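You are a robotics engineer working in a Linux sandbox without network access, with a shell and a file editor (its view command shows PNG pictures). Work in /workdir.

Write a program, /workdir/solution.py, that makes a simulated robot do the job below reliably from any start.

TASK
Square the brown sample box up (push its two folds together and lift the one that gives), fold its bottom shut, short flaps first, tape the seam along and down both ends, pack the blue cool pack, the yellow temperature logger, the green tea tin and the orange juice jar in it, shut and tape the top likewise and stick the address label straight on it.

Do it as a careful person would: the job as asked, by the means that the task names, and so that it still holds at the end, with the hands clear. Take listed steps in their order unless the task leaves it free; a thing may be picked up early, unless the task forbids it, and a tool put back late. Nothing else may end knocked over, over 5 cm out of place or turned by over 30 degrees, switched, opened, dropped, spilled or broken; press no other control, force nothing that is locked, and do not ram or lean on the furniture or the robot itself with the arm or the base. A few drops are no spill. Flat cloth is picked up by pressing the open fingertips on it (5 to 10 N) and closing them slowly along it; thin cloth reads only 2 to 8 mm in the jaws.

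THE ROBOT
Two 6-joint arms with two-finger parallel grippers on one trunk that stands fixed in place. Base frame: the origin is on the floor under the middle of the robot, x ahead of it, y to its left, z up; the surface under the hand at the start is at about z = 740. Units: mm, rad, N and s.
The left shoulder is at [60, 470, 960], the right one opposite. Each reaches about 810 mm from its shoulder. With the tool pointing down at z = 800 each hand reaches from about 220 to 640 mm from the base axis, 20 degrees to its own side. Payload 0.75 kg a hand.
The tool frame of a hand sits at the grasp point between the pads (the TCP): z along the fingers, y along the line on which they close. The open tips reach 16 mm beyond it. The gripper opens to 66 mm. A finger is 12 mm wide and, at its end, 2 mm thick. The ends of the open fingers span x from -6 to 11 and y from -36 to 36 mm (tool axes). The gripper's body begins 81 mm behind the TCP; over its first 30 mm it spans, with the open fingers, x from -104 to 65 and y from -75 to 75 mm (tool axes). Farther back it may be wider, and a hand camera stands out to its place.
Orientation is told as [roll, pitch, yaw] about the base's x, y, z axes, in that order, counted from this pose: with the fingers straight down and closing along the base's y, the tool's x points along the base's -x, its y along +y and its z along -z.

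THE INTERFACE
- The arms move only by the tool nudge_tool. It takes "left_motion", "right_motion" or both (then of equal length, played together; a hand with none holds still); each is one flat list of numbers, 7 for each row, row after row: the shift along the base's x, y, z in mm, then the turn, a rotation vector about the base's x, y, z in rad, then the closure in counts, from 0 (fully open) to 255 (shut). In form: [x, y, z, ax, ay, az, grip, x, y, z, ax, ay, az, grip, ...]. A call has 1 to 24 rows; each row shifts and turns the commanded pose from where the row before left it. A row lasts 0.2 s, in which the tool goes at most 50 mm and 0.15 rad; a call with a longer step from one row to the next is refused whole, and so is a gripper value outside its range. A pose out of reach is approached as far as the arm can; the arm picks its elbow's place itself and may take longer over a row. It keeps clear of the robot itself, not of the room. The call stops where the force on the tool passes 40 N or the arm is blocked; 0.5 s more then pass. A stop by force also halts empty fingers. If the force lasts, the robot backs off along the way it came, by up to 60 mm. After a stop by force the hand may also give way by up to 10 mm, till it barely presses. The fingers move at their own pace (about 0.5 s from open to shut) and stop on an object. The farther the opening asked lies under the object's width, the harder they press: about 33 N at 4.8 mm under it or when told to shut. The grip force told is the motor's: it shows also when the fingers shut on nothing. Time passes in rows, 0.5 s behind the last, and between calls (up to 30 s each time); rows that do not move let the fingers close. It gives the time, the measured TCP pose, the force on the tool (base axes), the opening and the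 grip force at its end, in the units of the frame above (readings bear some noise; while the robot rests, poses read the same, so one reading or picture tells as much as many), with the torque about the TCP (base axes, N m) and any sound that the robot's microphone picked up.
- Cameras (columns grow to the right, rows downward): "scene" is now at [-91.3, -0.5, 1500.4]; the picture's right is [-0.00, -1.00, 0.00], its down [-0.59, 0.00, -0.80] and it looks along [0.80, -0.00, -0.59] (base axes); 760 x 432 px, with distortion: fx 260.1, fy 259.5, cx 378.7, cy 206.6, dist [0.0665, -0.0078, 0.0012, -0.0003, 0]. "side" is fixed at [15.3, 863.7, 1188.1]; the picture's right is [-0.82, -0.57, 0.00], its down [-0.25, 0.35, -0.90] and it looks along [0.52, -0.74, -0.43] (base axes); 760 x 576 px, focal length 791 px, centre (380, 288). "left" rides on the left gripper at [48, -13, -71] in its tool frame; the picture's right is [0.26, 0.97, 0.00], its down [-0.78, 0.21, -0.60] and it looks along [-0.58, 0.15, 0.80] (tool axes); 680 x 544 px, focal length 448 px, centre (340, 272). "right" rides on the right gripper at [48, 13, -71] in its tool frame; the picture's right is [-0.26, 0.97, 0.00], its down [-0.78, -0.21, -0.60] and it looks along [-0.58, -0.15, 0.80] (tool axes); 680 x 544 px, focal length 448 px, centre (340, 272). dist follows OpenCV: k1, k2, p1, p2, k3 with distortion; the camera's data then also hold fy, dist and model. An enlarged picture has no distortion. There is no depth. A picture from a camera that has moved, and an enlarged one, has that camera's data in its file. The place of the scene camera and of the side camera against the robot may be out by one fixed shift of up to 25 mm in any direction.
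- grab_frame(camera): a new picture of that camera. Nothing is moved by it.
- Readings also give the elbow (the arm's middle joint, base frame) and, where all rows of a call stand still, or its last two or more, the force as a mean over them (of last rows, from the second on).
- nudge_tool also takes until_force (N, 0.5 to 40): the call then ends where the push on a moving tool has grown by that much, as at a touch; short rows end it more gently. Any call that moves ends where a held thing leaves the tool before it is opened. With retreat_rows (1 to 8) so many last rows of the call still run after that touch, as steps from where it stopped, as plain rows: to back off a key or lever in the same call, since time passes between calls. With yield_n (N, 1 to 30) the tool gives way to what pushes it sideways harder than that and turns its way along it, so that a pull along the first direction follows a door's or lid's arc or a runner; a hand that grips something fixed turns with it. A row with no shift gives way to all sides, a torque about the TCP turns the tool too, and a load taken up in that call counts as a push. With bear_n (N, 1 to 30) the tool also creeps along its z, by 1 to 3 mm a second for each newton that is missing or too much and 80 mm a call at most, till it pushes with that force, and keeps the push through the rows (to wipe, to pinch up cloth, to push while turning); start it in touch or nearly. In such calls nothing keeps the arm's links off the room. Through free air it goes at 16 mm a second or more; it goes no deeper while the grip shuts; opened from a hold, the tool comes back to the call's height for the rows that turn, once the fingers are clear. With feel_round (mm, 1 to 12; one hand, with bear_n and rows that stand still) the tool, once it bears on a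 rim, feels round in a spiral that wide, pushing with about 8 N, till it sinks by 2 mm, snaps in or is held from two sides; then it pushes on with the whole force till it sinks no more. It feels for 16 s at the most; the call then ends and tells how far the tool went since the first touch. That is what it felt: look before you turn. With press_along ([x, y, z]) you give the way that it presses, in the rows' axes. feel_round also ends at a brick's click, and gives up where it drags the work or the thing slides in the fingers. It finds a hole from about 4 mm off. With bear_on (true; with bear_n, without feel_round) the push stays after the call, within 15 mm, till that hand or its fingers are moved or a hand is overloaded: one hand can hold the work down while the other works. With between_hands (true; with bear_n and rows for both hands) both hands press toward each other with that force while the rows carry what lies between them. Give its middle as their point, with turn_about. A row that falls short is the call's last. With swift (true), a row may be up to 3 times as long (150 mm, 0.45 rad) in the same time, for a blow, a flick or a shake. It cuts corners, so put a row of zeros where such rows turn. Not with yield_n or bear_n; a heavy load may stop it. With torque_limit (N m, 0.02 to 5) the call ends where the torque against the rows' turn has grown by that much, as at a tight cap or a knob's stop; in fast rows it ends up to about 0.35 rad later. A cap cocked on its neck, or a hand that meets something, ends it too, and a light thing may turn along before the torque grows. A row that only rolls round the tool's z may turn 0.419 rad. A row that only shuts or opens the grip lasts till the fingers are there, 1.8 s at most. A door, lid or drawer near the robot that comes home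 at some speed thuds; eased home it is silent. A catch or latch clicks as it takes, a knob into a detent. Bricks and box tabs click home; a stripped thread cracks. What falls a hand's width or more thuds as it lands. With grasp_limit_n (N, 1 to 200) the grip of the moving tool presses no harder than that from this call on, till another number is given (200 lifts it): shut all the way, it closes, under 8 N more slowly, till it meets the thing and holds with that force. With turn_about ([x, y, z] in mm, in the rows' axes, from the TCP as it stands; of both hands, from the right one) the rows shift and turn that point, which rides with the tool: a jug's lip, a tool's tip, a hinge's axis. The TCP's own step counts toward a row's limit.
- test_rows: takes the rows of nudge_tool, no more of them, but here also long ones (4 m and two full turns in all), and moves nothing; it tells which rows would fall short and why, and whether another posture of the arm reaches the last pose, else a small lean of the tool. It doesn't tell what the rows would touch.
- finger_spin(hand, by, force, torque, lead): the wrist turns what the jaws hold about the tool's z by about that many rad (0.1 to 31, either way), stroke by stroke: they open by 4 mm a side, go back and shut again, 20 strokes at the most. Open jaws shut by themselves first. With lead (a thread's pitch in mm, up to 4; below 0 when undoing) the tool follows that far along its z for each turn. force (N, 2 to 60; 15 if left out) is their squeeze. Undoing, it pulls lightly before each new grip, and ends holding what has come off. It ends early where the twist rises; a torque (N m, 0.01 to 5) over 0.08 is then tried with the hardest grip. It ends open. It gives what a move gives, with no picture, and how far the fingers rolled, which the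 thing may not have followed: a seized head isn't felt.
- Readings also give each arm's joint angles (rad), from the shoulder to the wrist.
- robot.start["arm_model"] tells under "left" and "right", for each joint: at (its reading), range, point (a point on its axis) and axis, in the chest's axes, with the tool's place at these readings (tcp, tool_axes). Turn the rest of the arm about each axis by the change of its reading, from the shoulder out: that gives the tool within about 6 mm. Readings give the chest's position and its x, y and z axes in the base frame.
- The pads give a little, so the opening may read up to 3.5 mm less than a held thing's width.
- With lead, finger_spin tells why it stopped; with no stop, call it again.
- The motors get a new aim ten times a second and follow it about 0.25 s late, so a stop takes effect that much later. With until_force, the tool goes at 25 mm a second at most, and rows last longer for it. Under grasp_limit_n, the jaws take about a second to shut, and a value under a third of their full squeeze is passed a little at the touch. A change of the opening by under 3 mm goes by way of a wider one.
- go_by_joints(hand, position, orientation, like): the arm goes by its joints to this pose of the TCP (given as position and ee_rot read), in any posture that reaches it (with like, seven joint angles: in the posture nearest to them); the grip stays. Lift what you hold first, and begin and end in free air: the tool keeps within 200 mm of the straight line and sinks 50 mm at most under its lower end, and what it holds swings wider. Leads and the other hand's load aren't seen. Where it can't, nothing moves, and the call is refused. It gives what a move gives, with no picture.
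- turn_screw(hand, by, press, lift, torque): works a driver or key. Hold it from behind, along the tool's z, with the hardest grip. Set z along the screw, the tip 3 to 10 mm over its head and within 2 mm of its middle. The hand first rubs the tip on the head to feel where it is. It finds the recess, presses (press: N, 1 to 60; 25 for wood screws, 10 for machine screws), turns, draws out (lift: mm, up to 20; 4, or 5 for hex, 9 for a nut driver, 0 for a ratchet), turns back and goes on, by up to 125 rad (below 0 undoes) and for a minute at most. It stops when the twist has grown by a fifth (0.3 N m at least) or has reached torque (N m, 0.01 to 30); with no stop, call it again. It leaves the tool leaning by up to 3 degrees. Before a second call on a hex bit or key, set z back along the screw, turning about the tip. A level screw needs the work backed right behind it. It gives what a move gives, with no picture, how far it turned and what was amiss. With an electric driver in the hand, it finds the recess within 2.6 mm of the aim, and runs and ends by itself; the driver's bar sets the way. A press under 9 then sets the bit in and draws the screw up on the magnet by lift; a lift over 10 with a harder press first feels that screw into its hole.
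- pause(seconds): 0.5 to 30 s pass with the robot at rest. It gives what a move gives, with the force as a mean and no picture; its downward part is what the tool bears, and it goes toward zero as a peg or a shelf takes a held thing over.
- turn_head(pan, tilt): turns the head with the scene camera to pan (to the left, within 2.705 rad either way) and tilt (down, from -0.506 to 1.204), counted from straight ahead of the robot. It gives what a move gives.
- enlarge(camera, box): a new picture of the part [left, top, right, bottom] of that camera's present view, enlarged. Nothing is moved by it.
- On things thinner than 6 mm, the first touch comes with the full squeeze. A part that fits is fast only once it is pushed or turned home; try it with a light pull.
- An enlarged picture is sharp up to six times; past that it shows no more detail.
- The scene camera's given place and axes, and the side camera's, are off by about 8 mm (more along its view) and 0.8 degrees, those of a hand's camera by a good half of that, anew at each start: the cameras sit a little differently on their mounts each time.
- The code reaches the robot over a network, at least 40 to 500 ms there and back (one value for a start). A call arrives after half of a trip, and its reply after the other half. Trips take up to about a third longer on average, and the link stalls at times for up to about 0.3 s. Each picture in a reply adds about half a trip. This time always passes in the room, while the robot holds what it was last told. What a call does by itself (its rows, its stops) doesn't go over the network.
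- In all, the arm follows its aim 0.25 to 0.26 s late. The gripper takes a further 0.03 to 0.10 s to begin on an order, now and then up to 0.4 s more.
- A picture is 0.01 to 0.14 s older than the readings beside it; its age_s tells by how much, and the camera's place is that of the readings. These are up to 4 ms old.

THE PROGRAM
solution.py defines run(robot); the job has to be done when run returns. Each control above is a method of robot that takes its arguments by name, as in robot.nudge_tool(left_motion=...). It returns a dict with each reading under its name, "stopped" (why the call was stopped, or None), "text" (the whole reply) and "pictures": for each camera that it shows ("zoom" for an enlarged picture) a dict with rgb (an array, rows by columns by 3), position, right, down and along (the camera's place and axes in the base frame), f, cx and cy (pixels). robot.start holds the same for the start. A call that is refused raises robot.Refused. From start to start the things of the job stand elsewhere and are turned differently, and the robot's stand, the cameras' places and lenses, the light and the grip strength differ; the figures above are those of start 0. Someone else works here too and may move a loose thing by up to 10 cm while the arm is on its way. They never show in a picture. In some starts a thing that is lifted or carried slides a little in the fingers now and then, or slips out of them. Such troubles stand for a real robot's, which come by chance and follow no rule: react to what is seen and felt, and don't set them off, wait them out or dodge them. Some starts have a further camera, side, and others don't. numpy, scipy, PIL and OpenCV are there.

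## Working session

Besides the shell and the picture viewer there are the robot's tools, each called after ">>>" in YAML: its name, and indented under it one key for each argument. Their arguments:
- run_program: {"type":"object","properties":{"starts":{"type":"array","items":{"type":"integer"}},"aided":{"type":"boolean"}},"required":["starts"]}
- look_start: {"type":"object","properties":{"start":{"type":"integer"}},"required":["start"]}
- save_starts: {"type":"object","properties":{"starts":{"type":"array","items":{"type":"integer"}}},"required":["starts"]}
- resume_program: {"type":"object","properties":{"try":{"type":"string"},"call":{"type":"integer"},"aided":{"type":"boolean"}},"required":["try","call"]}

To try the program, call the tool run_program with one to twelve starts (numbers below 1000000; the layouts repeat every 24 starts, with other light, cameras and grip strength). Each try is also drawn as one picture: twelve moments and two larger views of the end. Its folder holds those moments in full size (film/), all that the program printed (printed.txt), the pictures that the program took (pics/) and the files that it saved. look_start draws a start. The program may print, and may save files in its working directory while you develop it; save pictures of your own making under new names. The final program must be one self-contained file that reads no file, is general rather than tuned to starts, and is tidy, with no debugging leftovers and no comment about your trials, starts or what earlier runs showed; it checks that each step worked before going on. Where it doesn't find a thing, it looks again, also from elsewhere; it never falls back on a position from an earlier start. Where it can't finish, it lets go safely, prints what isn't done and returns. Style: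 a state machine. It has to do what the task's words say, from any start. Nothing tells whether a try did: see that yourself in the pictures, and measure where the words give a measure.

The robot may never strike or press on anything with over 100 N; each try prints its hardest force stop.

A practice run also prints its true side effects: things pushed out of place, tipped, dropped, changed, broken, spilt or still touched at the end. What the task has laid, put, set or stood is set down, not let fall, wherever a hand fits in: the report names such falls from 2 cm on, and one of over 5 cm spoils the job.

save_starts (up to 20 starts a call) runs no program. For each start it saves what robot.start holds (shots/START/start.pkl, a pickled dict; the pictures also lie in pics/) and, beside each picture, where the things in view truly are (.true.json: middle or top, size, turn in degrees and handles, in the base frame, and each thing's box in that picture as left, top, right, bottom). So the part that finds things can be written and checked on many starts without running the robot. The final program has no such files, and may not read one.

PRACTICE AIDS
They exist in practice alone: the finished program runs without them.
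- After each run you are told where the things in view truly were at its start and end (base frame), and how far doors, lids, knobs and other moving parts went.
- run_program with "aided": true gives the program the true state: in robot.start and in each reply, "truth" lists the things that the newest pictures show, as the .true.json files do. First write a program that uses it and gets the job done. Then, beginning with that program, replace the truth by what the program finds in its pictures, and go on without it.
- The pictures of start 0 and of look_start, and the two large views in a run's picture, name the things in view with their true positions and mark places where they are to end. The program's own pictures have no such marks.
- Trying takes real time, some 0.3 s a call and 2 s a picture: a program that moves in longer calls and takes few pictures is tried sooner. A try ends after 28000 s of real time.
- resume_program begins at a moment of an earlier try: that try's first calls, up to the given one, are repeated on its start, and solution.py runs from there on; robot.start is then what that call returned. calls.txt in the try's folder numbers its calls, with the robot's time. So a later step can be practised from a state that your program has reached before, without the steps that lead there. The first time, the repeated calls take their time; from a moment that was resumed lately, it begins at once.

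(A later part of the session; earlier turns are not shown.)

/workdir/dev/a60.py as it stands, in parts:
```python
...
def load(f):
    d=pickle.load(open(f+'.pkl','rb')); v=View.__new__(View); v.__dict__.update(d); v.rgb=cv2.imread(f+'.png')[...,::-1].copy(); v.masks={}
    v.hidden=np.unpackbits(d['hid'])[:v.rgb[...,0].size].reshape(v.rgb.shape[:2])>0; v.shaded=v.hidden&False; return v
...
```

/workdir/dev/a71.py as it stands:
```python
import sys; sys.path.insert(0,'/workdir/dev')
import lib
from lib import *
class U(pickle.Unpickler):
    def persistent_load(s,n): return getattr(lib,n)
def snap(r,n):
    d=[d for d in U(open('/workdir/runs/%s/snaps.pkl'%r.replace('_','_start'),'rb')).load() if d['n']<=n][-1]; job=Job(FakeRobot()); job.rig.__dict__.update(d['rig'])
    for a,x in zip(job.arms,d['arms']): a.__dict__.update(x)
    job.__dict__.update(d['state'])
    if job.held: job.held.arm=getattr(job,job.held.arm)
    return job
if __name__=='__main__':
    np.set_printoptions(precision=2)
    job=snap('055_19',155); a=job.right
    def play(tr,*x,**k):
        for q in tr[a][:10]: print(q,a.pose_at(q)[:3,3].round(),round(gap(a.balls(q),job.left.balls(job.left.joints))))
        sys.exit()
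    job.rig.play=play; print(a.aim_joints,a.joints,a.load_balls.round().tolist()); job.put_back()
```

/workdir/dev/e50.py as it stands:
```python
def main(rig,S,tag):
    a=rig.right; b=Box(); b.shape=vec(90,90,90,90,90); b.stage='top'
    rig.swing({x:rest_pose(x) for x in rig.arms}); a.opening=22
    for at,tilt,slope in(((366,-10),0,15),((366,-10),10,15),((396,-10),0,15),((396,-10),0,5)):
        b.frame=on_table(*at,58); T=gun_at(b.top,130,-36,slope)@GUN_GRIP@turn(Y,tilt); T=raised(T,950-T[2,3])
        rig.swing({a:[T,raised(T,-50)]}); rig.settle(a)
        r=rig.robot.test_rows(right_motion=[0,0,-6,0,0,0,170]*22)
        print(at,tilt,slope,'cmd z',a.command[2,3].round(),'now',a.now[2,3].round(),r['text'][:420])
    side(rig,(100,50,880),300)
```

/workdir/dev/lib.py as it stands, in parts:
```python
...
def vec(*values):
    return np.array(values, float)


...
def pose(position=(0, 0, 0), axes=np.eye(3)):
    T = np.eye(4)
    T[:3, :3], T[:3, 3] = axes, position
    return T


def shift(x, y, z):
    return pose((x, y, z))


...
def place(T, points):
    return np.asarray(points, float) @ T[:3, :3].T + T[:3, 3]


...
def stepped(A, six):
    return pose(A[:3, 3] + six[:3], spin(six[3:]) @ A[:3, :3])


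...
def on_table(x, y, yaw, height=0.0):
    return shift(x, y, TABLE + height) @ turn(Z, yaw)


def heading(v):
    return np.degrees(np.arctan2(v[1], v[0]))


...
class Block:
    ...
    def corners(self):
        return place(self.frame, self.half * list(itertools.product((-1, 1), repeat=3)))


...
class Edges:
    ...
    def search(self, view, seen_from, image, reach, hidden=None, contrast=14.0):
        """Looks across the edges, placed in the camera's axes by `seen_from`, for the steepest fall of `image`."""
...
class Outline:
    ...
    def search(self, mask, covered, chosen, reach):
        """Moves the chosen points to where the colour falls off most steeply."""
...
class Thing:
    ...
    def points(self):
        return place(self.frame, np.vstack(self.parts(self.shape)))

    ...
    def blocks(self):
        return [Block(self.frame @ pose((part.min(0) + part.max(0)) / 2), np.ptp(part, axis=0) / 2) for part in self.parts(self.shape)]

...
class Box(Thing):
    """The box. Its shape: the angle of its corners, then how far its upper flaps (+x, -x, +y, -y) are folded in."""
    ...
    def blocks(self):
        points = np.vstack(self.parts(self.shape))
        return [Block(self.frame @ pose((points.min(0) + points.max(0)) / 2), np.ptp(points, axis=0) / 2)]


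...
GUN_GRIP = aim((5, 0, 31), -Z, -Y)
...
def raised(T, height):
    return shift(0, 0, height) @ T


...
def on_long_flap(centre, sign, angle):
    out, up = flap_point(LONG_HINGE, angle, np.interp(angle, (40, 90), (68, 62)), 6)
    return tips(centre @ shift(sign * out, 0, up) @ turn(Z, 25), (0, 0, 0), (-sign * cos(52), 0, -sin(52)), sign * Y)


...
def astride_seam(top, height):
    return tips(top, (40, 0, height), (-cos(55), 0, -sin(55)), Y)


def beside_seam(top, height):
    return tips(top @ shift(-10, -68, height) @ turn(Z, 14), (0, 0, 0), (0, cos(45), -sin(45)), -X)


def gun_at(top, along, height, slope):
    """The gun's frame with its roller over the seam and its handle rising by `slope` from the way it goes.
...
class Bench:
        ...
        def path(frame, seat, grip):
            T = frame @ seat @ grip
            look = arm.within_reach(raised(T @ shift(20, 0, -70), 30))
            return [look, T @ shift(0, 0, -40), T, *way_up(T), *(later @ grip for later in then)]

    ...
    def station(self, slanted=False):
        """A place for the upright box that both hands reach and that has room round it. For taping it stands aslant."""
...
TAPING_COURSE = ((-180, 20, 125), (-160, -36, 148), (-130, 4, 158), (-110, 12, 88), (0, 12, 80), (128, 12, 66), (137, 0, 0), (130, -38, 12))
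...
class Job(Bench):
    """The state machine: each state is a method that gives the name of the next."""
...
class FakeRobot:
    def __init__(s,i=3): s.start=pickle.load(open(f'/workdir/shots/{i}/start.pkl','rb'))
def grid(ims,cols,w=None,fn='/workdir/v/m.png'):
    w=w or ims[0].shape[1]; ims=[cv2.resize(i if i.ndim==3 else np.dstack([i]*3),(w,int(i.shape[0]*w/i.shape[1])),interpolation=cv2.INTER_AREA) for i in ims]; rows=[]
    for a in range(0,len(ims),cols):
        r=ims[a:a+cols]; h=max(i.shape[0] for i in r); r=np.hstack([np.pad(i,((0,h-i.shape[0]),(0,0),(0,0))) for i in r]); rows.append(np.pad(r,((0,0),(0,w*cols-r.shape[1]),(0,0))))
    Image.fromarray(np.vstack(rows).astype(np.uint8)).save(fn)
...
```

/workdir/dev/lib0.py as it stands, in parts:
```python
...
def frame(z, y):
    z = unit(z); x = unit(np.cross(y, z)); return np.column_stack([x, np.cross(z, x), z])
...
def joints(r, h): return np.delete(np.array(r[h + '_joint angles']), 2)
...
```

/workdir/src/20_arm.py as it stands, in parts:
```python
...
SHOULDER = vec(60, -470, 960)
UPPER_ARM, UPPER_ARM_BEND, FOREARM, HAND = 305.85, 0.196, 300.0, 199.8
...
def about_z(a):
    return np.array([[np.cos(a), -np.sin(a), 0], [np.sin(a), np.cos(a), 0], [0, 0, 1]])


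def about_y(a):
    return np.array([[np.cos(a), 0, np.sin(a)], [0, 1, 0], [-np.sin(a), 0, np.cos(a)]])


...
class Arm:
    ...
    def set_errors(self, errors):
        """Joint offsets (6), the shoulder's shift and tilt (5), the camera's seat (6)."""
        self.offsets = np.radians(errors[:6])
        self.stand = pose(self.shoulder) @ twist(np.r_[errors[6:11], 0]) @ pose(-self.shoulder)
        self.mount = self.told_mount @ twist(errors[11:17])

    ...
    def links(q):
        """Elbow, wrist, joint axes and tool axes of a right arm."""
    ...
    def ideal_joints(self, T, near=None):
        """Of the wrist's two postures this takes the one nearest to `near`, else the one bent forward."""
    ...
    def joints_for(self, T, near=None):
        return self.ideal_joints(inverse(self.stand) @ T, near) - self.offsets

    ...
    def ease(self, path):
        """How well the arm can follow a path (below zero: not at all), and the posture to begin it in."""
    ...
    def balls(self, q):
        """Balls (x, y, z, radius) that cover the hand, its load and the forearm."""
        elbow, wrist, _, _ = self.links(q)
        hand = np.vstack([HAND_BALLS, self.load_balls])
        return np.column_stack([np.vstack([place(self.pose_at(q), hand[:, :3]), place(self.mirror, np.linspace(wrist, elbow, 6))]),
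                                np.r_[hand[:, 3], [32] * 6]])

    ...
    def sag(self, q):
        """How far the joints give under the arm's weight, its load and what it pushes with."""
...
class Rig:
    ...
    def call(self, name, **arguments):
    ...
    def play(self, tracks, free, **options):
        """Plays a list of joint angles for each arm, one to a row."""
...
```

```bash
cd /workdir && cat > dev/a72.py <<'E'
# joint commands around a call: a72.py run:call ...
import sys; sys.path.insert(0,'/workdir/dev')
from a71 import *
np.set_printoptions(precision=1,suppress=True,linewidth=200)
import re
for x in sys.argv[1:]:
    r,n=x.split(':'); n=int(n); L=pickle.load(open('/workdir/runs/%s/log.pkl'%r.replace('_','_start'),'rb'))
    a=snap(r,n-1).right; e=[l for l in L if l[0]==n][0]; m=np.array(e[2]['right_motion']).reshape(-1,7); T=a.command; Q=[]
    for row in m: T=stepped(T,row[:6]); Q.append(a.ideal_joints(T,Q[-1] if Q else a.joints))
    k=re.search(r'row (\d+)',e[3]['stopped'] or 'row 99'); k=int(k[1]); Q=np.degrees(Q)
    print(x,'t',e[3]['time_s'],'row',k,'of',len(m),'before',np.degrees(a.joints),'sag %.2f'%np.degrees(a.sag(a.joints))[1],'\n   after',np.degrees(np.delete(e[3]['right_joint angles'],2)),'cmd',Q[min(k,len(Q))-1],'\n   sh',Q[:k,1],'\n   el',Q[:k,2])
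E
python3 dev/a72.py 056_11:181 056_11:182 056_11:185 055_19:156 055_19:157 055_19:192 055_19:295 055_2:640 055_2:643 055_2:693 055_2:696 054_7:432 054_7:434 054_7:440 050_5:180 2>&1 | ./f
```

```text
056_11:181 t 408.9 row 3 of 9 before [92.5 48.1 66.6 96.5 -51.8 -157] sag 2.78 
 after [91.5 48.1 72.4 94.2 -49.4 -144.8] cmd [87.8 31.4 79.1 89.3 -47.1 -133.8] 
 sh [38.3 34.7 31.4] 
 el [71.4 75.5 79.1]
056_11:182 t 411.7 row 10 of 14 before [91.5 48.1 72.4 94.2 -49.4 -144.8] sag 2.95 
 after [92.8 49.3 64.9 105.2 -51.5 -158.5] cmd [92.5 38 62 107.2 -51.8 -166.7] 
 sh [47.8 48.8 45.9 44.5 43.2 42 40.9 39.8 38.9 38] 
 el [69.3 67.1 65.9 65.8 65.5 65.1 64.5 63.8 63 62]
056_11:185 t 421.2 row 10 of 13 before [92.8 49.4 65.1 105.1 -51.4 -158.4] sag 3.01 
 after [93.9 51.1 56.4 115.5 -55.1 -172.5] cmd [93.8 41.4 50.6 117 -57 -175.1] 
 sh [49 50.3 47.6 46.4 45.4 44.4 43.5 42.7 42 41.4] 
 el [61.5 59 57.3 56.8 56.2 55.4 54.5 53.4 52.1 50.6]
055_19:156 t 343.1 row 5 of 19 before [23.5 34.3 73.1 -70.5 -43.6 97.5] sag 2.99 
 after [23.1 33.9 76 -71.1 -44.2 87.2] cmd [23.8 20.7 83.2 -67.3 -46.1 70.9] 
 sh [30.3 27.2 24.5 22.6 20.7] 
 el [70.7 68.5 72.4 77.8 83.2]
055_19:157 t 345.7 row 99 of 8 before [23.1 33.9 76 -71.1 -44.2 87.2] sag 2.96 
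 after [21.5 34.1 63.6 -87.1 -42.6 107.5] cmd [21.6 29.3 62.9 -86.1 -42.1 107.6] 
 sh [33.6 34.5 32 31.1 30.4 29.8 29.3 29.3] 
 el [73.1 71.5 69.2 67.9 66.4 64.7 62.9 62.9]
055_19:192 t 431.9 row 6 of 19 before [23.6 34.1 73.5 -70.3 -43.4 97.4] sag 2.98 
 after [23.2 32.9 77.9 -70.7 -44.9 83.1] cmd [24.1 18.8 88.8 -65.1 -46.9 59.5] 
 sh [30.3 27.1 24.5 22.5 20.6 18.8] 
 el [71 68.8 72.7 78.1 83.5 88.8]
055_19:295 t 676.7 row 5 of 19 before [23.2 33.4 74.7 -69.9 -43.7 96.4] sag 2.96 
 after [22.7 33 77.3 -70.7 -44.8 86.2] cmd [23.4 20 84.7 -66.4 -46.5 69.7] 
 sh [29.4 26.3 23.6 21.8 20] 
 el [72.5 70.3 74.2 79.5 84.7]
055_2:640 t 1179.3 row 5 of 8 before [91.1 61.6 50.5 92.6 -54 -155.4] sag 2.92 
 after [88.1 52 70.5 81.3 -47.2 -124.7] cmd [85 38.1 78.1 74 -45.4 -110.4] 
 sh [52.6 48.5 44.7 41.3 38.1] 
 el [57.9 64 69.3 74 78.1]
055_2:643 t 1188.2 row 5 of 14 before [89.8 41.5 59.5 103.8 -51.5 -155.8] sag 3.03 
 after [88.4 39.8 57.7 104.8 -51.3 -155.1] cmd [84.3 24.8 57.1 98.5 -51.2 -154.7] 
 sh [34.6 31.6 28.6 26 24.8] 
 el [56.4 55.2 54 53.4 57.1]
055_2:693 t 1280.1 row 6 of 19 before [12.1 39.9 80.5 -58.8 -49.4 79.4] sag 2.99 
 after [9.4 38.9 80.2 -64.7 -50.7 75] cmd [5.2 25.4 89 -67.8 -54.7 54.1] 
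 sh [36.3 33.1 30.5 28.9 27.2 25.4] 
 el [77.5 75.2 78.2 81.7 85.3 89]
055_2:696 t 1287.5 row 5 of 18 before [8.1 36.2 71.8 -75.7 -47.1 90.6] sag 3.00 
 after [5.9 34.8 73.7 -78.9 -48.3 83.8] cmd [3.2 21.7 79.9 -80.5 -51.4 68.8] 
 sh [29.3 26.5 24.6 23.2 21.7] 
 el [69 67.4 71.1 75.5 79.9]
054_7:432 t 897.9 row 7 of 14 before [13.5 55.7 72.6 -68.6 -61.1 111.8] sag 2.73 
 after [11.9 56.3 70.3 -73.7 -59.7 122.9] cmd [12.3 44.9 69.9 -74.7 -59.5 127.2] 
 sh [56.7 52.9 51.2 49.5 47.8 46.3 44.9] 
 el [68.3 69 69.5 70 70.3 70.4 69.9]
054_7:434 t 903.4 row 5 of 14 before [11.9 56.3 70.3 -73.8 -59.6 123] sag 3.02 
 after [10.9 56.1 67.6 -71.6 -59.6 118.7] cmd [9.9 40.2 67.4 -70.2 -60.7 115.2] 
 sh [51.2 48.2 45.5 42.8 40.2] 
 el [68 66.3 65 63.8 67.4]
054_7:440 t 917.7 row 5 of 9 before [11 56.1 71.7 -74 -58.2 116.1] sag 1.72 
 after [9 51.1 77.6 -61.5 -41 101.2] cmd [7.4 36.3 81.9 -55.1 -32.7 88.6] 
 sh [50.8 47.4 43.8 40.1 36.3] 
 el [74.3 76.1 78 79.9 81.9]
050_5:180 t 324.2 row 7 of 7 before [93 28.1 96.3 58.8 -51 -105.9] sag 2.49 
 after [93.3 33 96.3 54.7 -54.4 -108.4] cmd [90.7 34.2 97.4 57.9 -54.3 -98.8] 
 sh [30.9 31.5 32.2 32.8 33.5 34.2 34.2] 
 el [97 97.1 97.2 97.3 97.3 97.4 97.4]
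```

```bash
cd /workdir && cat dev/x1.py; cat b; cat dev/a61.py; ls dev | tr '\n' ' '
```

```text
STOP='stick_label'
def start_hook(job): job.troubles.clear()
#!/bin/bash
# b [experiment.py] : build solution.py (final form without argument) and dev/lib.py
cd /workdir
python3 - "$@" <<'P'
import sys,glob
src='\n\n\n'.join(open(f).read().strip('\n') for f in sorted(glob.glob('src/*.py')))+'\n'
open('dev/lib.py','w').write(src+open('dev/off.py').read())
if len(sys.argv)>1: src+=open('dev/tail.py').read()+''.join(open(f).read() for f in sys.argv[1:])
compile(src,'solution.py','exec'); open('solution.py','w').write(src)
P
import sys; sys.path.insert(0,'/workdir/dev')
from lib import *
import pickle
np.set_printoptions(precision=2,suppress=True,linewidth=200)
st=pickle.load(open('/workdir/shots/3/start.pkl','rb')); L,R=Arm('left',st),Arm('right',st)
for stage in('bottom','top'):
  for yaw in (46,50,54,58):
    print(stage,yaw)
    for x in (350,375,400):
        row=[]
        for y in (-55,-30,0,25,55):
            b=Box(); b.stage=stage; b.shape=vec(90,90,90,90,90); b.frame=on_table(x,y,yaw)
            p=[gun_at(b.top,*s)@GUN_GRIP for s in TAPING_COURSE]
            e,q=R.ease(p); t=R.track(finely(p),q); m=np.minimum(t-JOINT_LOW,JOINT_HIGH-t); i,j=np.unravel_index(m.argmin(),m.shape)
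            row.append('R%5.2f q%d@%2d%% w%.2f L%5.2f %5.2f'%(e,j,100*i/len(t),abs(t[:,4]).min(),L.ease([beside_seam(b.top,h) for h in(50,0)])[0],L.ease([astride_seam(b.top,h) for h in(110,0)])[0]))
        print(x,' | '.join(row))
a1.py a10.py a11.py a12.py a13.py a14.py a15.py a16.py a17.py a18.py a19.py a2.py a20.py a21.py a22.py a23.py a3.py a4.py a40.py a41.py a42.py a5.py a50.py a51.py a52.py a53.py a54.py a55.py a56.py a57.py a58.py a59.py a6.py a60.py a61.py a62.py a63.py a64.py a65.py a66.py a67.py a68.py a69.py a7.py a70.py a71.py a72.py a8.py a9.py base0.py cal.py cards.pkl e1.py e10.py e11.py e12.py e13.py e14.py e15.py e16.py e17.py e18.py e19.py e2.py e20.py e21.py e22.py e3.py e4.py e5.py e50.py e6.py e7.py e8.py e9.py job.py kin0.py lay.py lib.py lib0.py off.py tail.py vis0.py x1.py 
```

```bash
cd /workdir && cat > dev/x1.py <<'E'
def start_hook(job):
    rig,a=job.rig,job.right
    def go(q,n):
        rig.play({a:list(np.linspace(a.aim_joints,q,n+1)[1:])},False)
    def sg(q): return np.degrees(a.sag(q))[1]
    q=a.aim_joints.copy(); q[2]+=0.35; q[1]-=0.3; go(q,12); q[0]=0; q[3]=-1.3; go(q,10)
    def at(s):
        c=q.copy(); c[1]=np.radians(42)
        for e in np.arange(110,25,-.25):
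            c[2]=np.radians(e)
            if sg(c)>=s: return c
        return c
    def test(s,n=3):
        c=at(s); u=c.copy(); u[1]-=np.radians(2); u[2]=a.aim_joints[2]
        go(u,8); u[2]=c[2]; go(u,6); go(c,3); q0=a.joints[1]; u=c.copy(); u[1]-=np.radians(5); go(u,n); o=[q0-a.joints[1]]; F=a.force
        for _ in range(2): rig.call('pause',seconds=1); o.append(q0-a.joints[1])
        print('t %.0f sag %.2f>%.2f z %.0f lifted'%(rig.t,sg(c),sg(u),a.told[2,3]),np.degrees(o),F)
    try:
        for s in (2.85,2.95,3.05,3.15,3.25,3.35): test(s)
        rig.call('pause',seconds=30); rig.call('pause',seconds=30)
        for s in (3.15,3.05,2.95,2.85): test(s)
    finally: job.state='done'
E
./b dev/job.py dev/x1.py
```

```text
(no output)
```

>>> resume_program:
  try: "056_start11"
  call: 154
  aided: true

```text
start 11: the program ran to its end; ended at 354 s after 3 calls; force stops 1, the hardest at 40 N; side effects: parcel back bottom is still touched; parcel front bottom is still touched; parcel gun is still touched; picture: runs/057_start11/film.png
truly, at the start (base frame, mm): brown sample box middle [515.0, 170.0, 742.0], turned -90.0 degrees; blue cool pack middle [514.0, 537.0, 752.0], turned 71.0 degrees; brown sample box inside top [470.0, 170.0, 828.0], turned -90.0 degrees; yellow temperature logger middle [685.0, 375.0, 750.0], turned 176.0 degrees; green tea tin middle [347.0, 464.0, 760.0], turned 50.0 degrees; orange juice jar middle [407.0, 548.0, 770.0], turned 35.0 degrees; address label middle [510.0, -390.0, 815.0], turned -90.0 degrees; brown sample box back bottom flap middle [421.0, 0.0, 752.0], turned to 0.0 degrees (shut 90.0, open 0.0); brown sample box right bottom flap middle [425.0, -35.0, 745.0], turned to -0.0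 degrees (shut 90.0, open 0.0); brown sample box front bottom flap middle [421.0, 170.0, 742.0], turned to 0.0 degrees (shut 90.0, open 0.0); brown sample box left bottom flap middle [425.0, 205.0, 749.0], turned to 0.0 degrees (shut 90.0, open 0.0); brown sample box back wall middle [515.0, 0.0, 752.0], turned to 178.0 degrees (shut 90.0, open 0.0); brown sample box left wall middle [515.0, 205.0, 749.0], turned to 2.0 degrees (shut 90.0, open 0.0); brown sample box back top flap middle [609.0, 0.0, 752.0], turned to 0.0 degrees (shut 90.0, open 0.0); brown sample box left top flap middle [605.0, 205.0, 749.0], turned to 0.0 degrees (shut 90.0, open 0.0); brown sample box front top flap middle [609.0, 170.0, 742.0], turned to 0.0 degrees (shut 90.0, open 0.0)
truly, at the end (base frame, mm): brown sample box middle [339.0, -93.0, 876.0], turned -40.0 degrees; blue cool pack middle [514.0, 537.0, 752.0], turned 71.0 degrees; brown sample box inside top [395.0, -27.0, 921.0], turned -40.0 degrees; yellow temperature logger middle [685.0, 375.0, 750.0], turned 176.0 degrees; green tea tin middle [347.0, 464.0, 760.0], turned 50.0 degrees; orange juice jar middle [407.0, 548.0, 770.0], turned 35.0 degrees; address label middle [510.0, -390.0, 815.0], turned -90.0 degrees; brown sample box left bottom flap middle [335.0, 25.0, 923.0], turned to 89.7 degrees (shut 90.0, open 0.0); red tape gun middle [547.0, -312.0, 899.0], turned 164.0 degrees; brown sample box front bottom flap middle [367.0, -60.0, 927.0], turned to 90.0 degrees (shut 90.0, open 0.0); brown sample box back bottom flap middle [422.0, 7.0, 927.0], turned to 90.0 degrees (shut 90.0, open 0.0); brown sample box left wall middle [301.0, 52.0, 876.0], turned to 90.2 degrees (shut 90.0, open 0.0); brown sample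 box back wall middle [450.0, 40.0, 876.0], turned to 89.8 degrees (shut 90.0, open 0.0); brown sample box right bottom flap middle [454.0, -77.0, 923.0], turned to 89.7 degrees (shut 90.0, open 0.0); brown sample box left top flap middle [301.0, 52.0, 787.0], turned to 0.0 degrees (shut 90.0, open 0.0); label feeder middle [536.0, -390.0, 777.0], turned -90.0 degrees
truly, parts that move: brown sample box back bottom flap turns from 90 (shut) to 0 (open) degrees: 0 at the start, 0 to 90.3 on the way, 90 at the end; brown sample box right bottom flap turns from 90 (shut) to 0 (open) degrees: -0 at the start, -0 to 158.8 on the way, 89.7 at the end; brown sample box front bottom flap turns from 90 (shut) to 0 (open) degrees: 0 at the start, 0 to 90.3 on the way, 90 at the end; brown sample box left bottom flap turns from 90 (shut) to 0 (open) degrees: 0 at the start, 0 to 159.1 on the way, 89.7 at the end; brown sample box back wall turns from 90 (shut) to 0 (open) degrees: 178 at the start, 45 to 178 on the way, 89.8 at the end; brown sample box left wall turns from 90 (shut) to 0 (open) degrees: 2 at the start, 2 to 135 on the way, 90.2 at the end; brown sample box back top flap turns from 90 (shut) to 0 (open) degrees: 0 at the start, -0.5 to 1.4 on the way, -0.1 at the end; brown sample box left top flap turns from 90 (shut) to 0 (open) degrees: 0 at the start, 0 to 0 on the way, 0 at the end
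EXC Trouble('stopped in row 8 (right hand): the force on the tool passed its limit at 40 N (the readings are from  [('main', 2280), ('start_hook', 2307), ('test', 2303), ('go', 2292), ('_p', 2168), ('play', 392)]
real 9 cpu 1
```

```bash
cd /workdir && sed -i 's/c\[1\]=np.radians(42)/c[1]=np.radians(44)/; s/for e in np.arange(110,25,-.25)/for e in np.arange(24,62,.25)/' dev/x1.py && cat > /tmp/t.py <<'E'
import sys; sys.path.insert(0,'/workdir/dev')
from a71 import *
np.set_printoptions(precision=2,suppress=True,linewidth=200)
a=snap('056_11',154).right; q=a.aim_joints.copy(); print(np.degrees(q)); q[0]=0; q[3]=-1.5
for sh in (25,30,35,40,45,50):
    o=[]
    for el in (40,50,60,70):
        q[1:3]=np.radians((sh,el)); o.append('%.2f z%.0f x%.0f'%(np.degrees(a.sag(q))[1],(a.balls(q)[:,2]-a.balls(q)[:,3]).min(),a.balls(q)[:,0].max()))
    print(sh,o)
E
python3 /tmp/t.py
```

```text
[  9.14  24.28  92.58 -54.43 -46.55  90.04]
25 ['2.67 z1175 x701', '2.76 z1118 x716', '2.80 z1041 x718', '2.79 z968 x704']
30 ['2.85 z1140 x731', '2.92 z1062 x740', '2.93 z987 x734', '2.90 z916 x714']
35 ['3.01 z1083 x757', '3.05 z1006 x758', '3.04 z932 x745', '2.98 z865 x724']
40 ['3.15 z1024 x777', '3.16 z948 x771', '3.13 z878 x751', '3.04 z815 x729']
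45 ['3.26 z964 x791', '3.25 z891 x778', '3.19 z824 x758', '3.08 z765 x730']
50 ['3.35 z904 x800', '3.31 z834 x780', '3.22 z770 x759', '3.09 z716 x725']
```

```bash
cd /workdir && cat > dev/x1.py <<'E'
def start_hook(job):
    rig,a=job.rig,job.right
    def go(q,n):
        rig.play({a:list(np.linspace(a.aim_joints,q,n+1)[1:])},False)
    def sg(q): return np.degrees(a.sag(q))[1]
    q=a.aim_joints.copy(); q[2]-=0.3; q[1]-=0.1; go(q,8); q[0]=0; q[3]=-1.5; q[2]=np.radians(45); go(q,10)
    def test(s,n=3):
        c=q.copy(); c[1]=np.radians(s)
        go(c,6); q0=a.joints[1]; u=c.copy(); u[1]-=np.radians(4); go(u,n); o=[q0-a.joints[1]]; F=a.force
        for _ in range(2): rig.call('pause',seconds=1); o.append(q0-a.joints[1])
        print('t %.0f q %.1f sag %.2f>%.2f lifted'%(rig.t,np.degrees(q0),sg(c),sg(u)),np.degrees(o),F)
    try:
        for s in (28,32,35,38,41): test(s)
        rig.call('pause',seconds=30); rig.call('pause',seconds=30)
        for s in (38,35,32,28,44,47): test(s)
    finally: job.state='done'
E
./b dev/job.py dev/x1.py
```

```text
(no output)
```

>>> resume_program:
  try: "056_start11"
  call: 154
  aided: true

```text
start 11: the program ran to its end; ended at 462 s after 30 calls; force stops 0; side effects: parcel back bottom is still touched; parcel front bottom is still touched; parcel gun is still touched; parcel gun does not stay where it was left; picture: runs/058_start11/film.png
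truly, at the start (base frame, mm): brown sample box middle [515.0, 170.0, 742.0], turned -90.0 degrees; blue cool pack middle [514.0, 537.0, 752.0], turned 71.0 degrees; brown sample box inside top [470.0, 170.0, 828.0], turned -90.0 degrees; yellow temperature logger middle [685.0, 375.0, 750.0], turned 176.0 degrees; green tea tin middle [347.0, 464.0, 760.0], turned 50.0 degrees; orange juice jar middle [407.0, 548.0, 770.0], turned 35.0 degrees; address label middle [510.0, -390.0, 815.0], turned -90.0 degrees; brown sample box back bottom flap middle [421.0, 0.0, 752.0], turned to 0.0 degrees (shut 90.0, open 0.0); brown sample box right bottom flap middle [425.0, -35.0, 745.0], turned to -0.0 degrees (shut 90.0, open 0.0); brown sample box front bottom flap middle [421.0, 170.0, 742.0], turned to 0.0 degrees (shut 90.0, open 0.0); brown sample box left bottom flap middle [425.0, 205.0, 749.0], turned to 0.0 degrees (shut 90.0, open 0.0); brown sample box back wall middle [515.0, 0.0, 752.0], turned to 178.0 degrees (shut 90.0, open 0.0); brown sample box left wall middle [515.0, 205.0, 749.0], turned to 2.0 degrees (shut 90.0, open 0.0); brown sample box back top flap middle [609.0, 0.0, 752.0], turned to 0.0 degrees (shut 90.0, open 0.0); brown sample box left top flap middle [605.0, 205.0, 749.0], turned to 0.0 degrees (shut 90.0, open 0.0); brown sample box front top flap middle [609.0, 170.0, 742.0], turned to 0.0 degrees (shut 90.0, open 0.0)
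truly, at the end (base frame, mm): brown sample box middle [339.0, -94.0, 876.0], turned -40.0 degrees; blue cool pack middle [514.0, 537.0, 752.0], turned 71.0 degrees; brown sample box inside top [395.0, -28.0, 921.0], turned -40.0 degrees; yellow temperature logger middle [685.0, 375.0, 750.0], turned 176.0 degrees; green tea tin middle [347.0, 464.0, 760.0], turned 50.0 degrees; orange juice jar middle [407.0, 548.0, 770.0], turned 35.0 degrees; address label middle [510.0, -390.0, 815.0], turned -90.0 degrees; brown sample box left bottom flap middle [335.0, 23.0, 923.0], turned to 89.8 degrees (shut 90.0, open 0.0); brown sample box front bottom flap middle [367.0, -61.0, 927.0], turned to 90.1 degrees (shut 90.0, open 0.0); brown sample box back bottom flap middle [423.0, 6.0, 927.0], turned to 89.8 degrees (shut 90.0, open 0.0); red tape gun middle [737.0, -314.0, 1202.0], turned 10.0 degrees; brown sample box left wall middle [302.0, 51.0, 876.0], turned to 90.1 degrees (shut 90.0, open 0.0); brown sample box back wall middle [451.0, 39.0, 876.0], turned to 89.9 degrees (shut 90.0, open 0.0); brown sample box left top flap middle [302.0, 51.0, 787.0], turned to 0.0 degrees (shut 90.0, open 0.0); brown sample box front top flap middle [340.0, -93.0, 783.0], turned to 1.8 degrees (shut 90.0, open 0.0); brown sample box back top flap middle [451.0, 39.0, 783.0], turned to -0.6 degrees (shut 90.0, open 0.0)
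truly, parts that move: brown sample box back bottom flap turns from 90 (shut) to 0 (open) degrees: 0 at the start, 0 to 90.3 on the way, 89.8 at the end; brown sample box right bottom flap turns from 90 (shut) to 0 (open) degrees: -0 at the start, -0 to 90.2 on the way, 89.9 at the end; brown sample box front bottom flap turns from 90 (shut) to 0 (open) degrees: 0 at the start, 0 to 90.3 on the way, 90.1 at the end; brown sample box left bottom flap turns from 90 (shut) to 0 (open) degrees: 0 at the start, 0 to 90.2 on the way, 89.8 at the end; brown sample box back wall turns from 90 (shut) to 0 (open) degrees: 178 at the start, 89.8 to 178 on the way, 89.9 at the end; brown sample box left wall turns from 90 (shut) to 0 (open) degrees: 2 at the start, 2 to 90.2 on the way, 90.1 at the end; brown sample box back top flap turns from 90 (shut) to 0 (open) degrees: 0 at the start, -0.6 to 0 on the way, -0.6 at the end; brown sample box left top flap turns from 90 (shut) to 0 (open) degrees: 0 at the start, 0 to 0 on the way, 0 at the end
t 358 q 26.5 sag 2.83>2.69 lifted [1.8 1.9 2. ] [ 1.1  0.  -6.7]
t 366 q 31.1 sag 2.95>2.83 lifted [2.3 2.4 2.5] [ 5.3  0.3 -4. ]
t 373 q 33.7 sag 3.04>2.92 lifted [2.4 2.5 2.5] [ 3.1 -0.1 -5.4]
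t 381 q 36.8 sag 3.11>3.01 lifted [0.1 0.2 0.3] [26.7  1.  -0.1]
t 388 q 39.7 sag 3.18>3.09 lifted [0.  0.1 0.2] [22.7  1.1 -5. ]
t 458 q 36.8 sag 3.11>3.01 lifted [0.2 0.3 0.4] [10.1 -0.1 -7.2]
EXC Trouble('stopped in row 3 (right hand): the arm was blocked; the commanded pose is now the measured one') [('main', 2280), ('start_hook', 2303), ('test', 2297), ('go', 2292), ('_p', 2168), ('play', 392)]
real 90 cpu 2
```

```bash
cd /workdir && cat > dev/a73.py <<'E'
# shoulder gravity torque
import sys; sys.path.insert(0,'/workdir/dev')
from a71 import *
np.set_printoptions(precision=2,suppress=True,linewidth=200)
def tq(a,q,push=True):
    elbow,wrist,axes,tool=a.links(q); hand=pose(wrist+HAND*tool[:,2],tool)@a.mirror
    up=SHOULDER+about_z(q[0])@about_y(q[1])@vec(20.7,0,226.5)
    t=lambda f,at: np.cross(at-SHOULDER,f)@axes[1]/1000
    return t(-7.8*Z,up)+t(-7.2*Z,elbow+.63*(wrist-elbow))+t(-6.9*Z,wrist+tool@vec(-20,0,100))+t(-a.load[0]*Z,place(hand,a.load[1]))+push*t(-place(a.mirror,a.pushing),place(hand,a.push_point))
if __name__=='__main__':
  a=snap('056_11',154).right; q=a.aim_joints.copy(); q[0]=0; q[3]=-1.5; q[2]=np.radians(45)
  for s in (31.1,33.7,36.8): q[1]=np.radians(s); print(s,round(tq(a,q),2))
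  for r,ns in (('056_11',(157,159,160,161,177,178,179,180,181,182,185)),('055_19',(155,157,193,296)),('055_2',(639,642,692,694)),('056_19',(160,161,162,163,164,165,183,184,185,441,442,443,444,445,446,463,464)),('056_13',(197,198,199,476)),('056_14',(177,178,179,180,444)),('056_2',(173,492)),('054_7',(431,433))):
    print(r,[(n,float(round(tq(snap(r,n).right,snap(r,n).right.joints),2))) for n in ns])
E
python3 dev/a73.py
```

```text
31.1 10.51
33.7 10.81
36.8 11.15
056_11 [(157, 10.24), (159, 10.25), (160, 10.32), (161, 10.34), (177, 11.44), (178, 11.44), (179, 11.1), (180, 10.84), (181, 11.1), (182, 11.35), (185, 11.6)]
055_19 [(155, 10.86), (157, 10.98), (193, 10.79), (296, 10.85)]
055_2 [(639, 11.55), (642, 11.27), (692, 10.92), (694, 10.94)]
056_19 [(160, 10.62), (161, 10.62), (162, 10.62), (163, 11.29), (164, 11.28), (165, 11.08), (183, 11.83), (184, 11.76), (185, 11.53), (441, 11.9), (442, 11.9), (443, 11.7), (444, 11.01), (445, 11.18), (446, 11.21), (463, 11.37), (464, 11.07)]
056_13 [(197, 12.03), (198, 11.81), (199, 11.58), (476, 10.39)]
056_14 [(177, 12.01), (178, 11.97), (179, 11.84), (180, 11.61), (444, 10.85)]
056_2 [(173, 11.08), (492, 11.07)]
054_7 [(431, 10.74), (433, 11.37)]
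```

```bash
cd /workdir && cat > dev/a74.py <<'E'
from a73 import *
job=snap('056_11',154); R,L=job.right,job.left; R.set_errors(np.zeros(17)); L.set_errors(np.zeros(17)); R.pushing=np.zeros(3)
for stage in('bottom','top'):
  for yaw in (40,46,52,58):
    print(stage,yaw,' y=-90,-60,-30,0,30: far near easeR easeL')
    for x in (340,365,390):
        row=[]
        for y in (-90,-60,-30,0,30):
            b=Box(); b.stage=stage; b.shape=vec(90,90,90,90,90); b.frame=on_table(x,y,yaw)
            p=[gun_at(b.top,*s)@GUN_GRIP for s in TAPING_COURSE]
            e,q=R.ease(p); f=lambda *s: tq(R,R.joints_for(gun_at(b.top,*s)@GUN_GRIP))
            eL=min(L.ease([beside_seam(b.top,h) for h in(50,0)])[0],L.ease([astride_seam(b.top,h) for h in(110,0)])[0],L.ease([raised(on_long_flap(b.centre,1,-60),60)]+[on_long_flap(b.centre,1,a) for a in (-45,0,45,90)])[0])
            row.append('%4.1f %4.1f %5.2f %5.2f'%(max(f(-136,-36,148),f(-133,0,158)),f(131,-26,6 if stage=='bottom' else 16),e,eL))
        print(x,' | '.join(row))
E
cd dev && python3 a74.py; cd ..; grep -h -A3 "== hold_shut" runs/056_start*/notes.txt | grep "see box" | awk '{print $6,$7,$8,$9,$10}' | cut -c1-24 | tr '\n' ';'
```

```text
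bottom 40  y=-90,-60,-30,0,30: far near easeR easeL
340  7.5 10.5  0.25 -0.22 |  7.6 11.1  0.14  0.13 |  7.8 11.8 -0.00  0.19 |  8.0 12.5 -0.25  0.16 |  8.3 12.9 -0.40  0.11
365  8.0 10.5  0.26 -0.22 |  8.1 11.2  0.15 -0.22 |  8.3 11.8  0.00  0.08 |  8.5 12.5 -0.23  0.09 |  8.7 12.9 -0.42  0.04
390  8.5 10.6  0.27 -0.22 |  8.6 11.2  0.15 -0.22 |  8.7 11.8  0.01 -0.22 |  8.9 12.5 -0.23 -0.07 |  9.2 13.0 -0.43 -0.04
bottom 46  y=-90,-60,-30,0,30: far near easeR easeL
340  8.2  9.9  0.29  0.18 |  8.3 10.5  0.28  0.22 |  8.5 11.2  0.16  0.22 |  8.7 11.8  0.02  0.22 |  8.9 12.5 -0.21  0.22
365  8.7  9.9  0.29 -0.22 |  8.8 10.5  0.29  0.19 |  9.0 11.2  0.18  0.21 |  9.2 11.8  0.03  0.21 |  9.4 12.5 -0.20  0.21
390  9.2  9.9  0.29 -0.22 |  9.3 10.6  0.29 -0.22 |  9.4 11.2  0.19  0.16 |  9.6 11.8  0.03  0.20 |  9.9 12.5 -0.19  0.16
bottom 52  y=-90,-60,-30,0,30: far near easeR easeL
340  8.8  9.2  0.29  0.22 |  9.0  9.9  0.29  0.22 |  9.2 10.5  0.29  0.22 |  9.4 11.1  0.19  0.23 |  9.6 11.8  0.04  0.23
365  9.3  9.2  0.29  0.21 |  9.5  9.9  0.29  0.22 |  9.7 10.5  0.30  0.22 |  9.9 11.1  0.22  0.22 | 10.1 11.8  0.06  0.22
390  9.8  9.2  0.29 -0.12 | 10.0  9.9  0.30  0.21 | 10.1 10.5  0.30  0.22 | 10.3 11.2  0.23  0.22 | 10.6 11.8  0.07  0.22
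bottom 58  y=-90,-60,-30,0,30: far near easeR easeL
340  9.5  8.6  0.29  0.22 |  9.7  9.2  0.29  0.23 |  9.9  9.8  0.30  0.23 | 10.1 10.5  0.30  0.23 | 10.3 11.1  0.24  0.23
365 10.0  8.6  0.29  0.22 | 10.2  9.2  0.29  0.22 | 10.3  9.8  0.29  0.22 | 10.6 10.5  0.29  0.23 | 10.8 11.1  0.26  0.23
390 10.5  8.6  0.29  0.22 | 10.6  9.2  0.29  0.22 | 10.8  9.8  0.29  0.22 | 11.0 10.5  0.28  0.22 | 11.3 11.1  0.26  0.22
top 40  y=-90,-60,-30,0,30: far near easeR easeL
340  8.1 10.6  0.28  0.10 |  8.2 11.2  0.21  0.20 |  8.4 11.8  0.10  0.21 |  8.5 12.4 -0.09  0.18 |  8.8 12.9 -0.25  0.14
365  8.5 10.6  0.28 -0.22 |  8.6 11.2  0.22  0.11 |  8.8 11.8  0.11  0.19 |  9.0 12.5 -0.07  0.15 |  9.2 13.0 -0.26  0.09
390  9.0 10.7  0.28 -0.22 |  9.1 11.3  0.22 -0.22 |  9.2 11.9  0.11  0.10 |  9.4 12.5 -0.06  0.06 |  9.6 13.0 -0.27 -0.01
top 46  y=-90,-60,-30,0,30: far near easeR easeL
340  8.7 10.0  0.28  0.21 |  8.8 10.6  0.28  0.22 |  9.0 11.2  0.23  0.23 |  9.2 11.8  0.12  0.22 |  9.4 12.5 -0.04  0.19
365  9.1 10.0  0.29  0.12 |  9.2 10.6  0.29  0.21 |  9.4 11.2  0.24  0.22 |  9.6 11.9  0.13  0.22 |  9.8 12.5 -0.02  0.18
390  9.6 10.1  0.29 -0.22 |  9.7 10.7  0.29  0.12 |  9.8 11.3  0.25  0.20 | 10.0 11.9  0.14  0.22 | 10.2 12.5 -0.01  0.18
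top 52  y=-90,-60,-30,0,30: far near easeR easeL
340  9.3  9.4  0.29  0.23 |  9.4 10.0  0.29  0.23 |  9.6 10.6  0.29  0.23 |  9.8 11.2  0.25  0.23 | 10.0 11.9  0.15  0.23
365  9.7  9.4  0.29  0.22 |  9.9 10.0  0.29  0.23 | 10.0 10.7  0.29  0.23 | 10.2 11.3  0.26  0.23 | 10.4 11.9  0.16  0.23
390 10.2  9.5  0.29  0.14 | 10.3 10.1  0.29  0.22 | 10.5 10.7  0.28  0.22 | 10.7 11.3  0.27  0.23 | 10.9 11.9  0.17  0.23
top 58  y=-90,-60,-30,0,30: far near easeR easeL
340  9.9  8.8  0.29  0.23 | 10.0  9.4  0.29  0.23 | 10.2 10.0  0.29  0.23 | 10.4 10.6  0.29  0.24 | 10.7 11.2  0.27  0.23
365 10.3  8.8  0.26  0.23 | 10.5  9.4  0.26  0.23 | 10.6 10.0  0.25  0.23 | 10.9 10.6  0.23  0.23 | 11.1 11.2  0.21  0.23
390 10.8  8.9  0.20  0.22 | 10.9  9.5  0.20  0.23 | 11.1 10.1  0.18  0.23 | 11.3 10.7  0.17  0.23 | 11.5 11.3  0.15  0.23
[355. -33.4] 50.6 [89.2 ;[368.4 -16.5] 51.7 [89.6;[393.1 -23.2] 49.4 [89.2;[364.1 -34.1] 51.1 [88.3;[372.9 -24.5] 51.7 [89.8;[375.2 -26.1] 44.8 [88.1;[375.4 -19.7] 50.2 [90.1;[354.5 50.5] 60.3 [87.2 ;[363.5 55.6] 63.2 [88.8 ;[357. 50.1] 62.2 [88.8 4;[365.8 63.1] 61.5 [91.3 ;[397.1 -33. ] 50.8 [88.1;[416.2 -12.5] 50.1 [89.9;[368.5 22.4] 57.5 [88.8 ;[374. 28.8] 59.4 [89.8 4;
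```

```bash
cd /workdir
cat > dev/a75.py <<'E'
from a73 import *
import json
def layout(s):
    T={}
    for c in ('scene','side','left','right'):
        try: T.update({t['name']:t for t in (lambda d:d['things'] if isinstance(d,dict) else d)(json.load(open(f'/workdir/shots/{s}/pics/000_{c}.true.json')))})
        except FileNotFoundError: pass
    job=Job(FakeRobot())
    for t in job.loose:
        n=next((n for n in T if n.endswith(t.name)),None)
        if n is None: print(s,'no',t.name); continue
        x=T[n]; F=on_table(*x['centre'][:2],x['yaw']+90*(t is job.label)); t.frame=F@shift(-44,-15.6,0) if t is job.gun else F
    job.box.frame=on_table(*T['left wall']['centre'][:2],T['inside']['yaw']+90)@shift(0,-35,0) if 'left wall' in T else None
    if job.box.frame is None:
        g=lambda e: next(v for n,v in T.items() if n.endswith(e))
        job.box.frame=on_table(*g('left wall')['centre'][:2],g('inside')['yaw']+90)@shift(0,-35,0)
    job.table_edge=min(job.box.points()[:,0].min()+15,*(t.points()[:,0].min() for t in job.loose if t.frame is not None))
    return job
def draw(job,s,extra=()):
    im=np.full((300,330,3),255,np.uint8); px=lambda P: np.int32(np.c_[(250-P[:,1])*.4,(820-P[:,0])*.4])
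    for t,c in ((job.gun,(0,0,220)),(job.label,(0,0,0)),*((g,(0,150,0)) for g in job.goods),(job.box,(40,110,170))):
        if t.frame is not None:
            for b in t.blocks(): cv2.polylines(im,[cv2.convexHull(px(b.corners()))],True,c,1)
    for P,r in extra: cv2.circle(im,tuple(px(P[None])[0]),int(r*.4),(200,100,0),1)
    e=int((820-job.table_edge)*.4); cv2.line(im,(0,e),(330,e),(150,150,150)); cv2.line(im,(100,0),(100,300),(220,220,220))
    cv2.putText(im,'%d: %.0f %.0f %.0f'%(s,*job.box.frame[:2,3],heading(job.box.frame[:,0])),(4,14),0,.45,(0,0,0)); return cv2.copyMakeBorder(im[:270],1,1,1,1,0)
if __name__=='__main__':
    ims=[]
    for s in range(24):
        job=layout(s); job.box.stage='bottom'; job.box.shape[:]=90; job.box.frame=job.station(True); ims.append(draw(job,s))
    cv2.imwrite('/workdir/v/m.png',np.vstack([np.hstack(ims[i:i+6]) for i in range(0,24,6)]))
E
cd dev && python3 a75.py
```

```text
0 no tape gun
2 no tape gun
8 no tape gun
9 no tape gun
11 no tape gun
12 no tape gun
20 no tape gun
21 no tape gun
```

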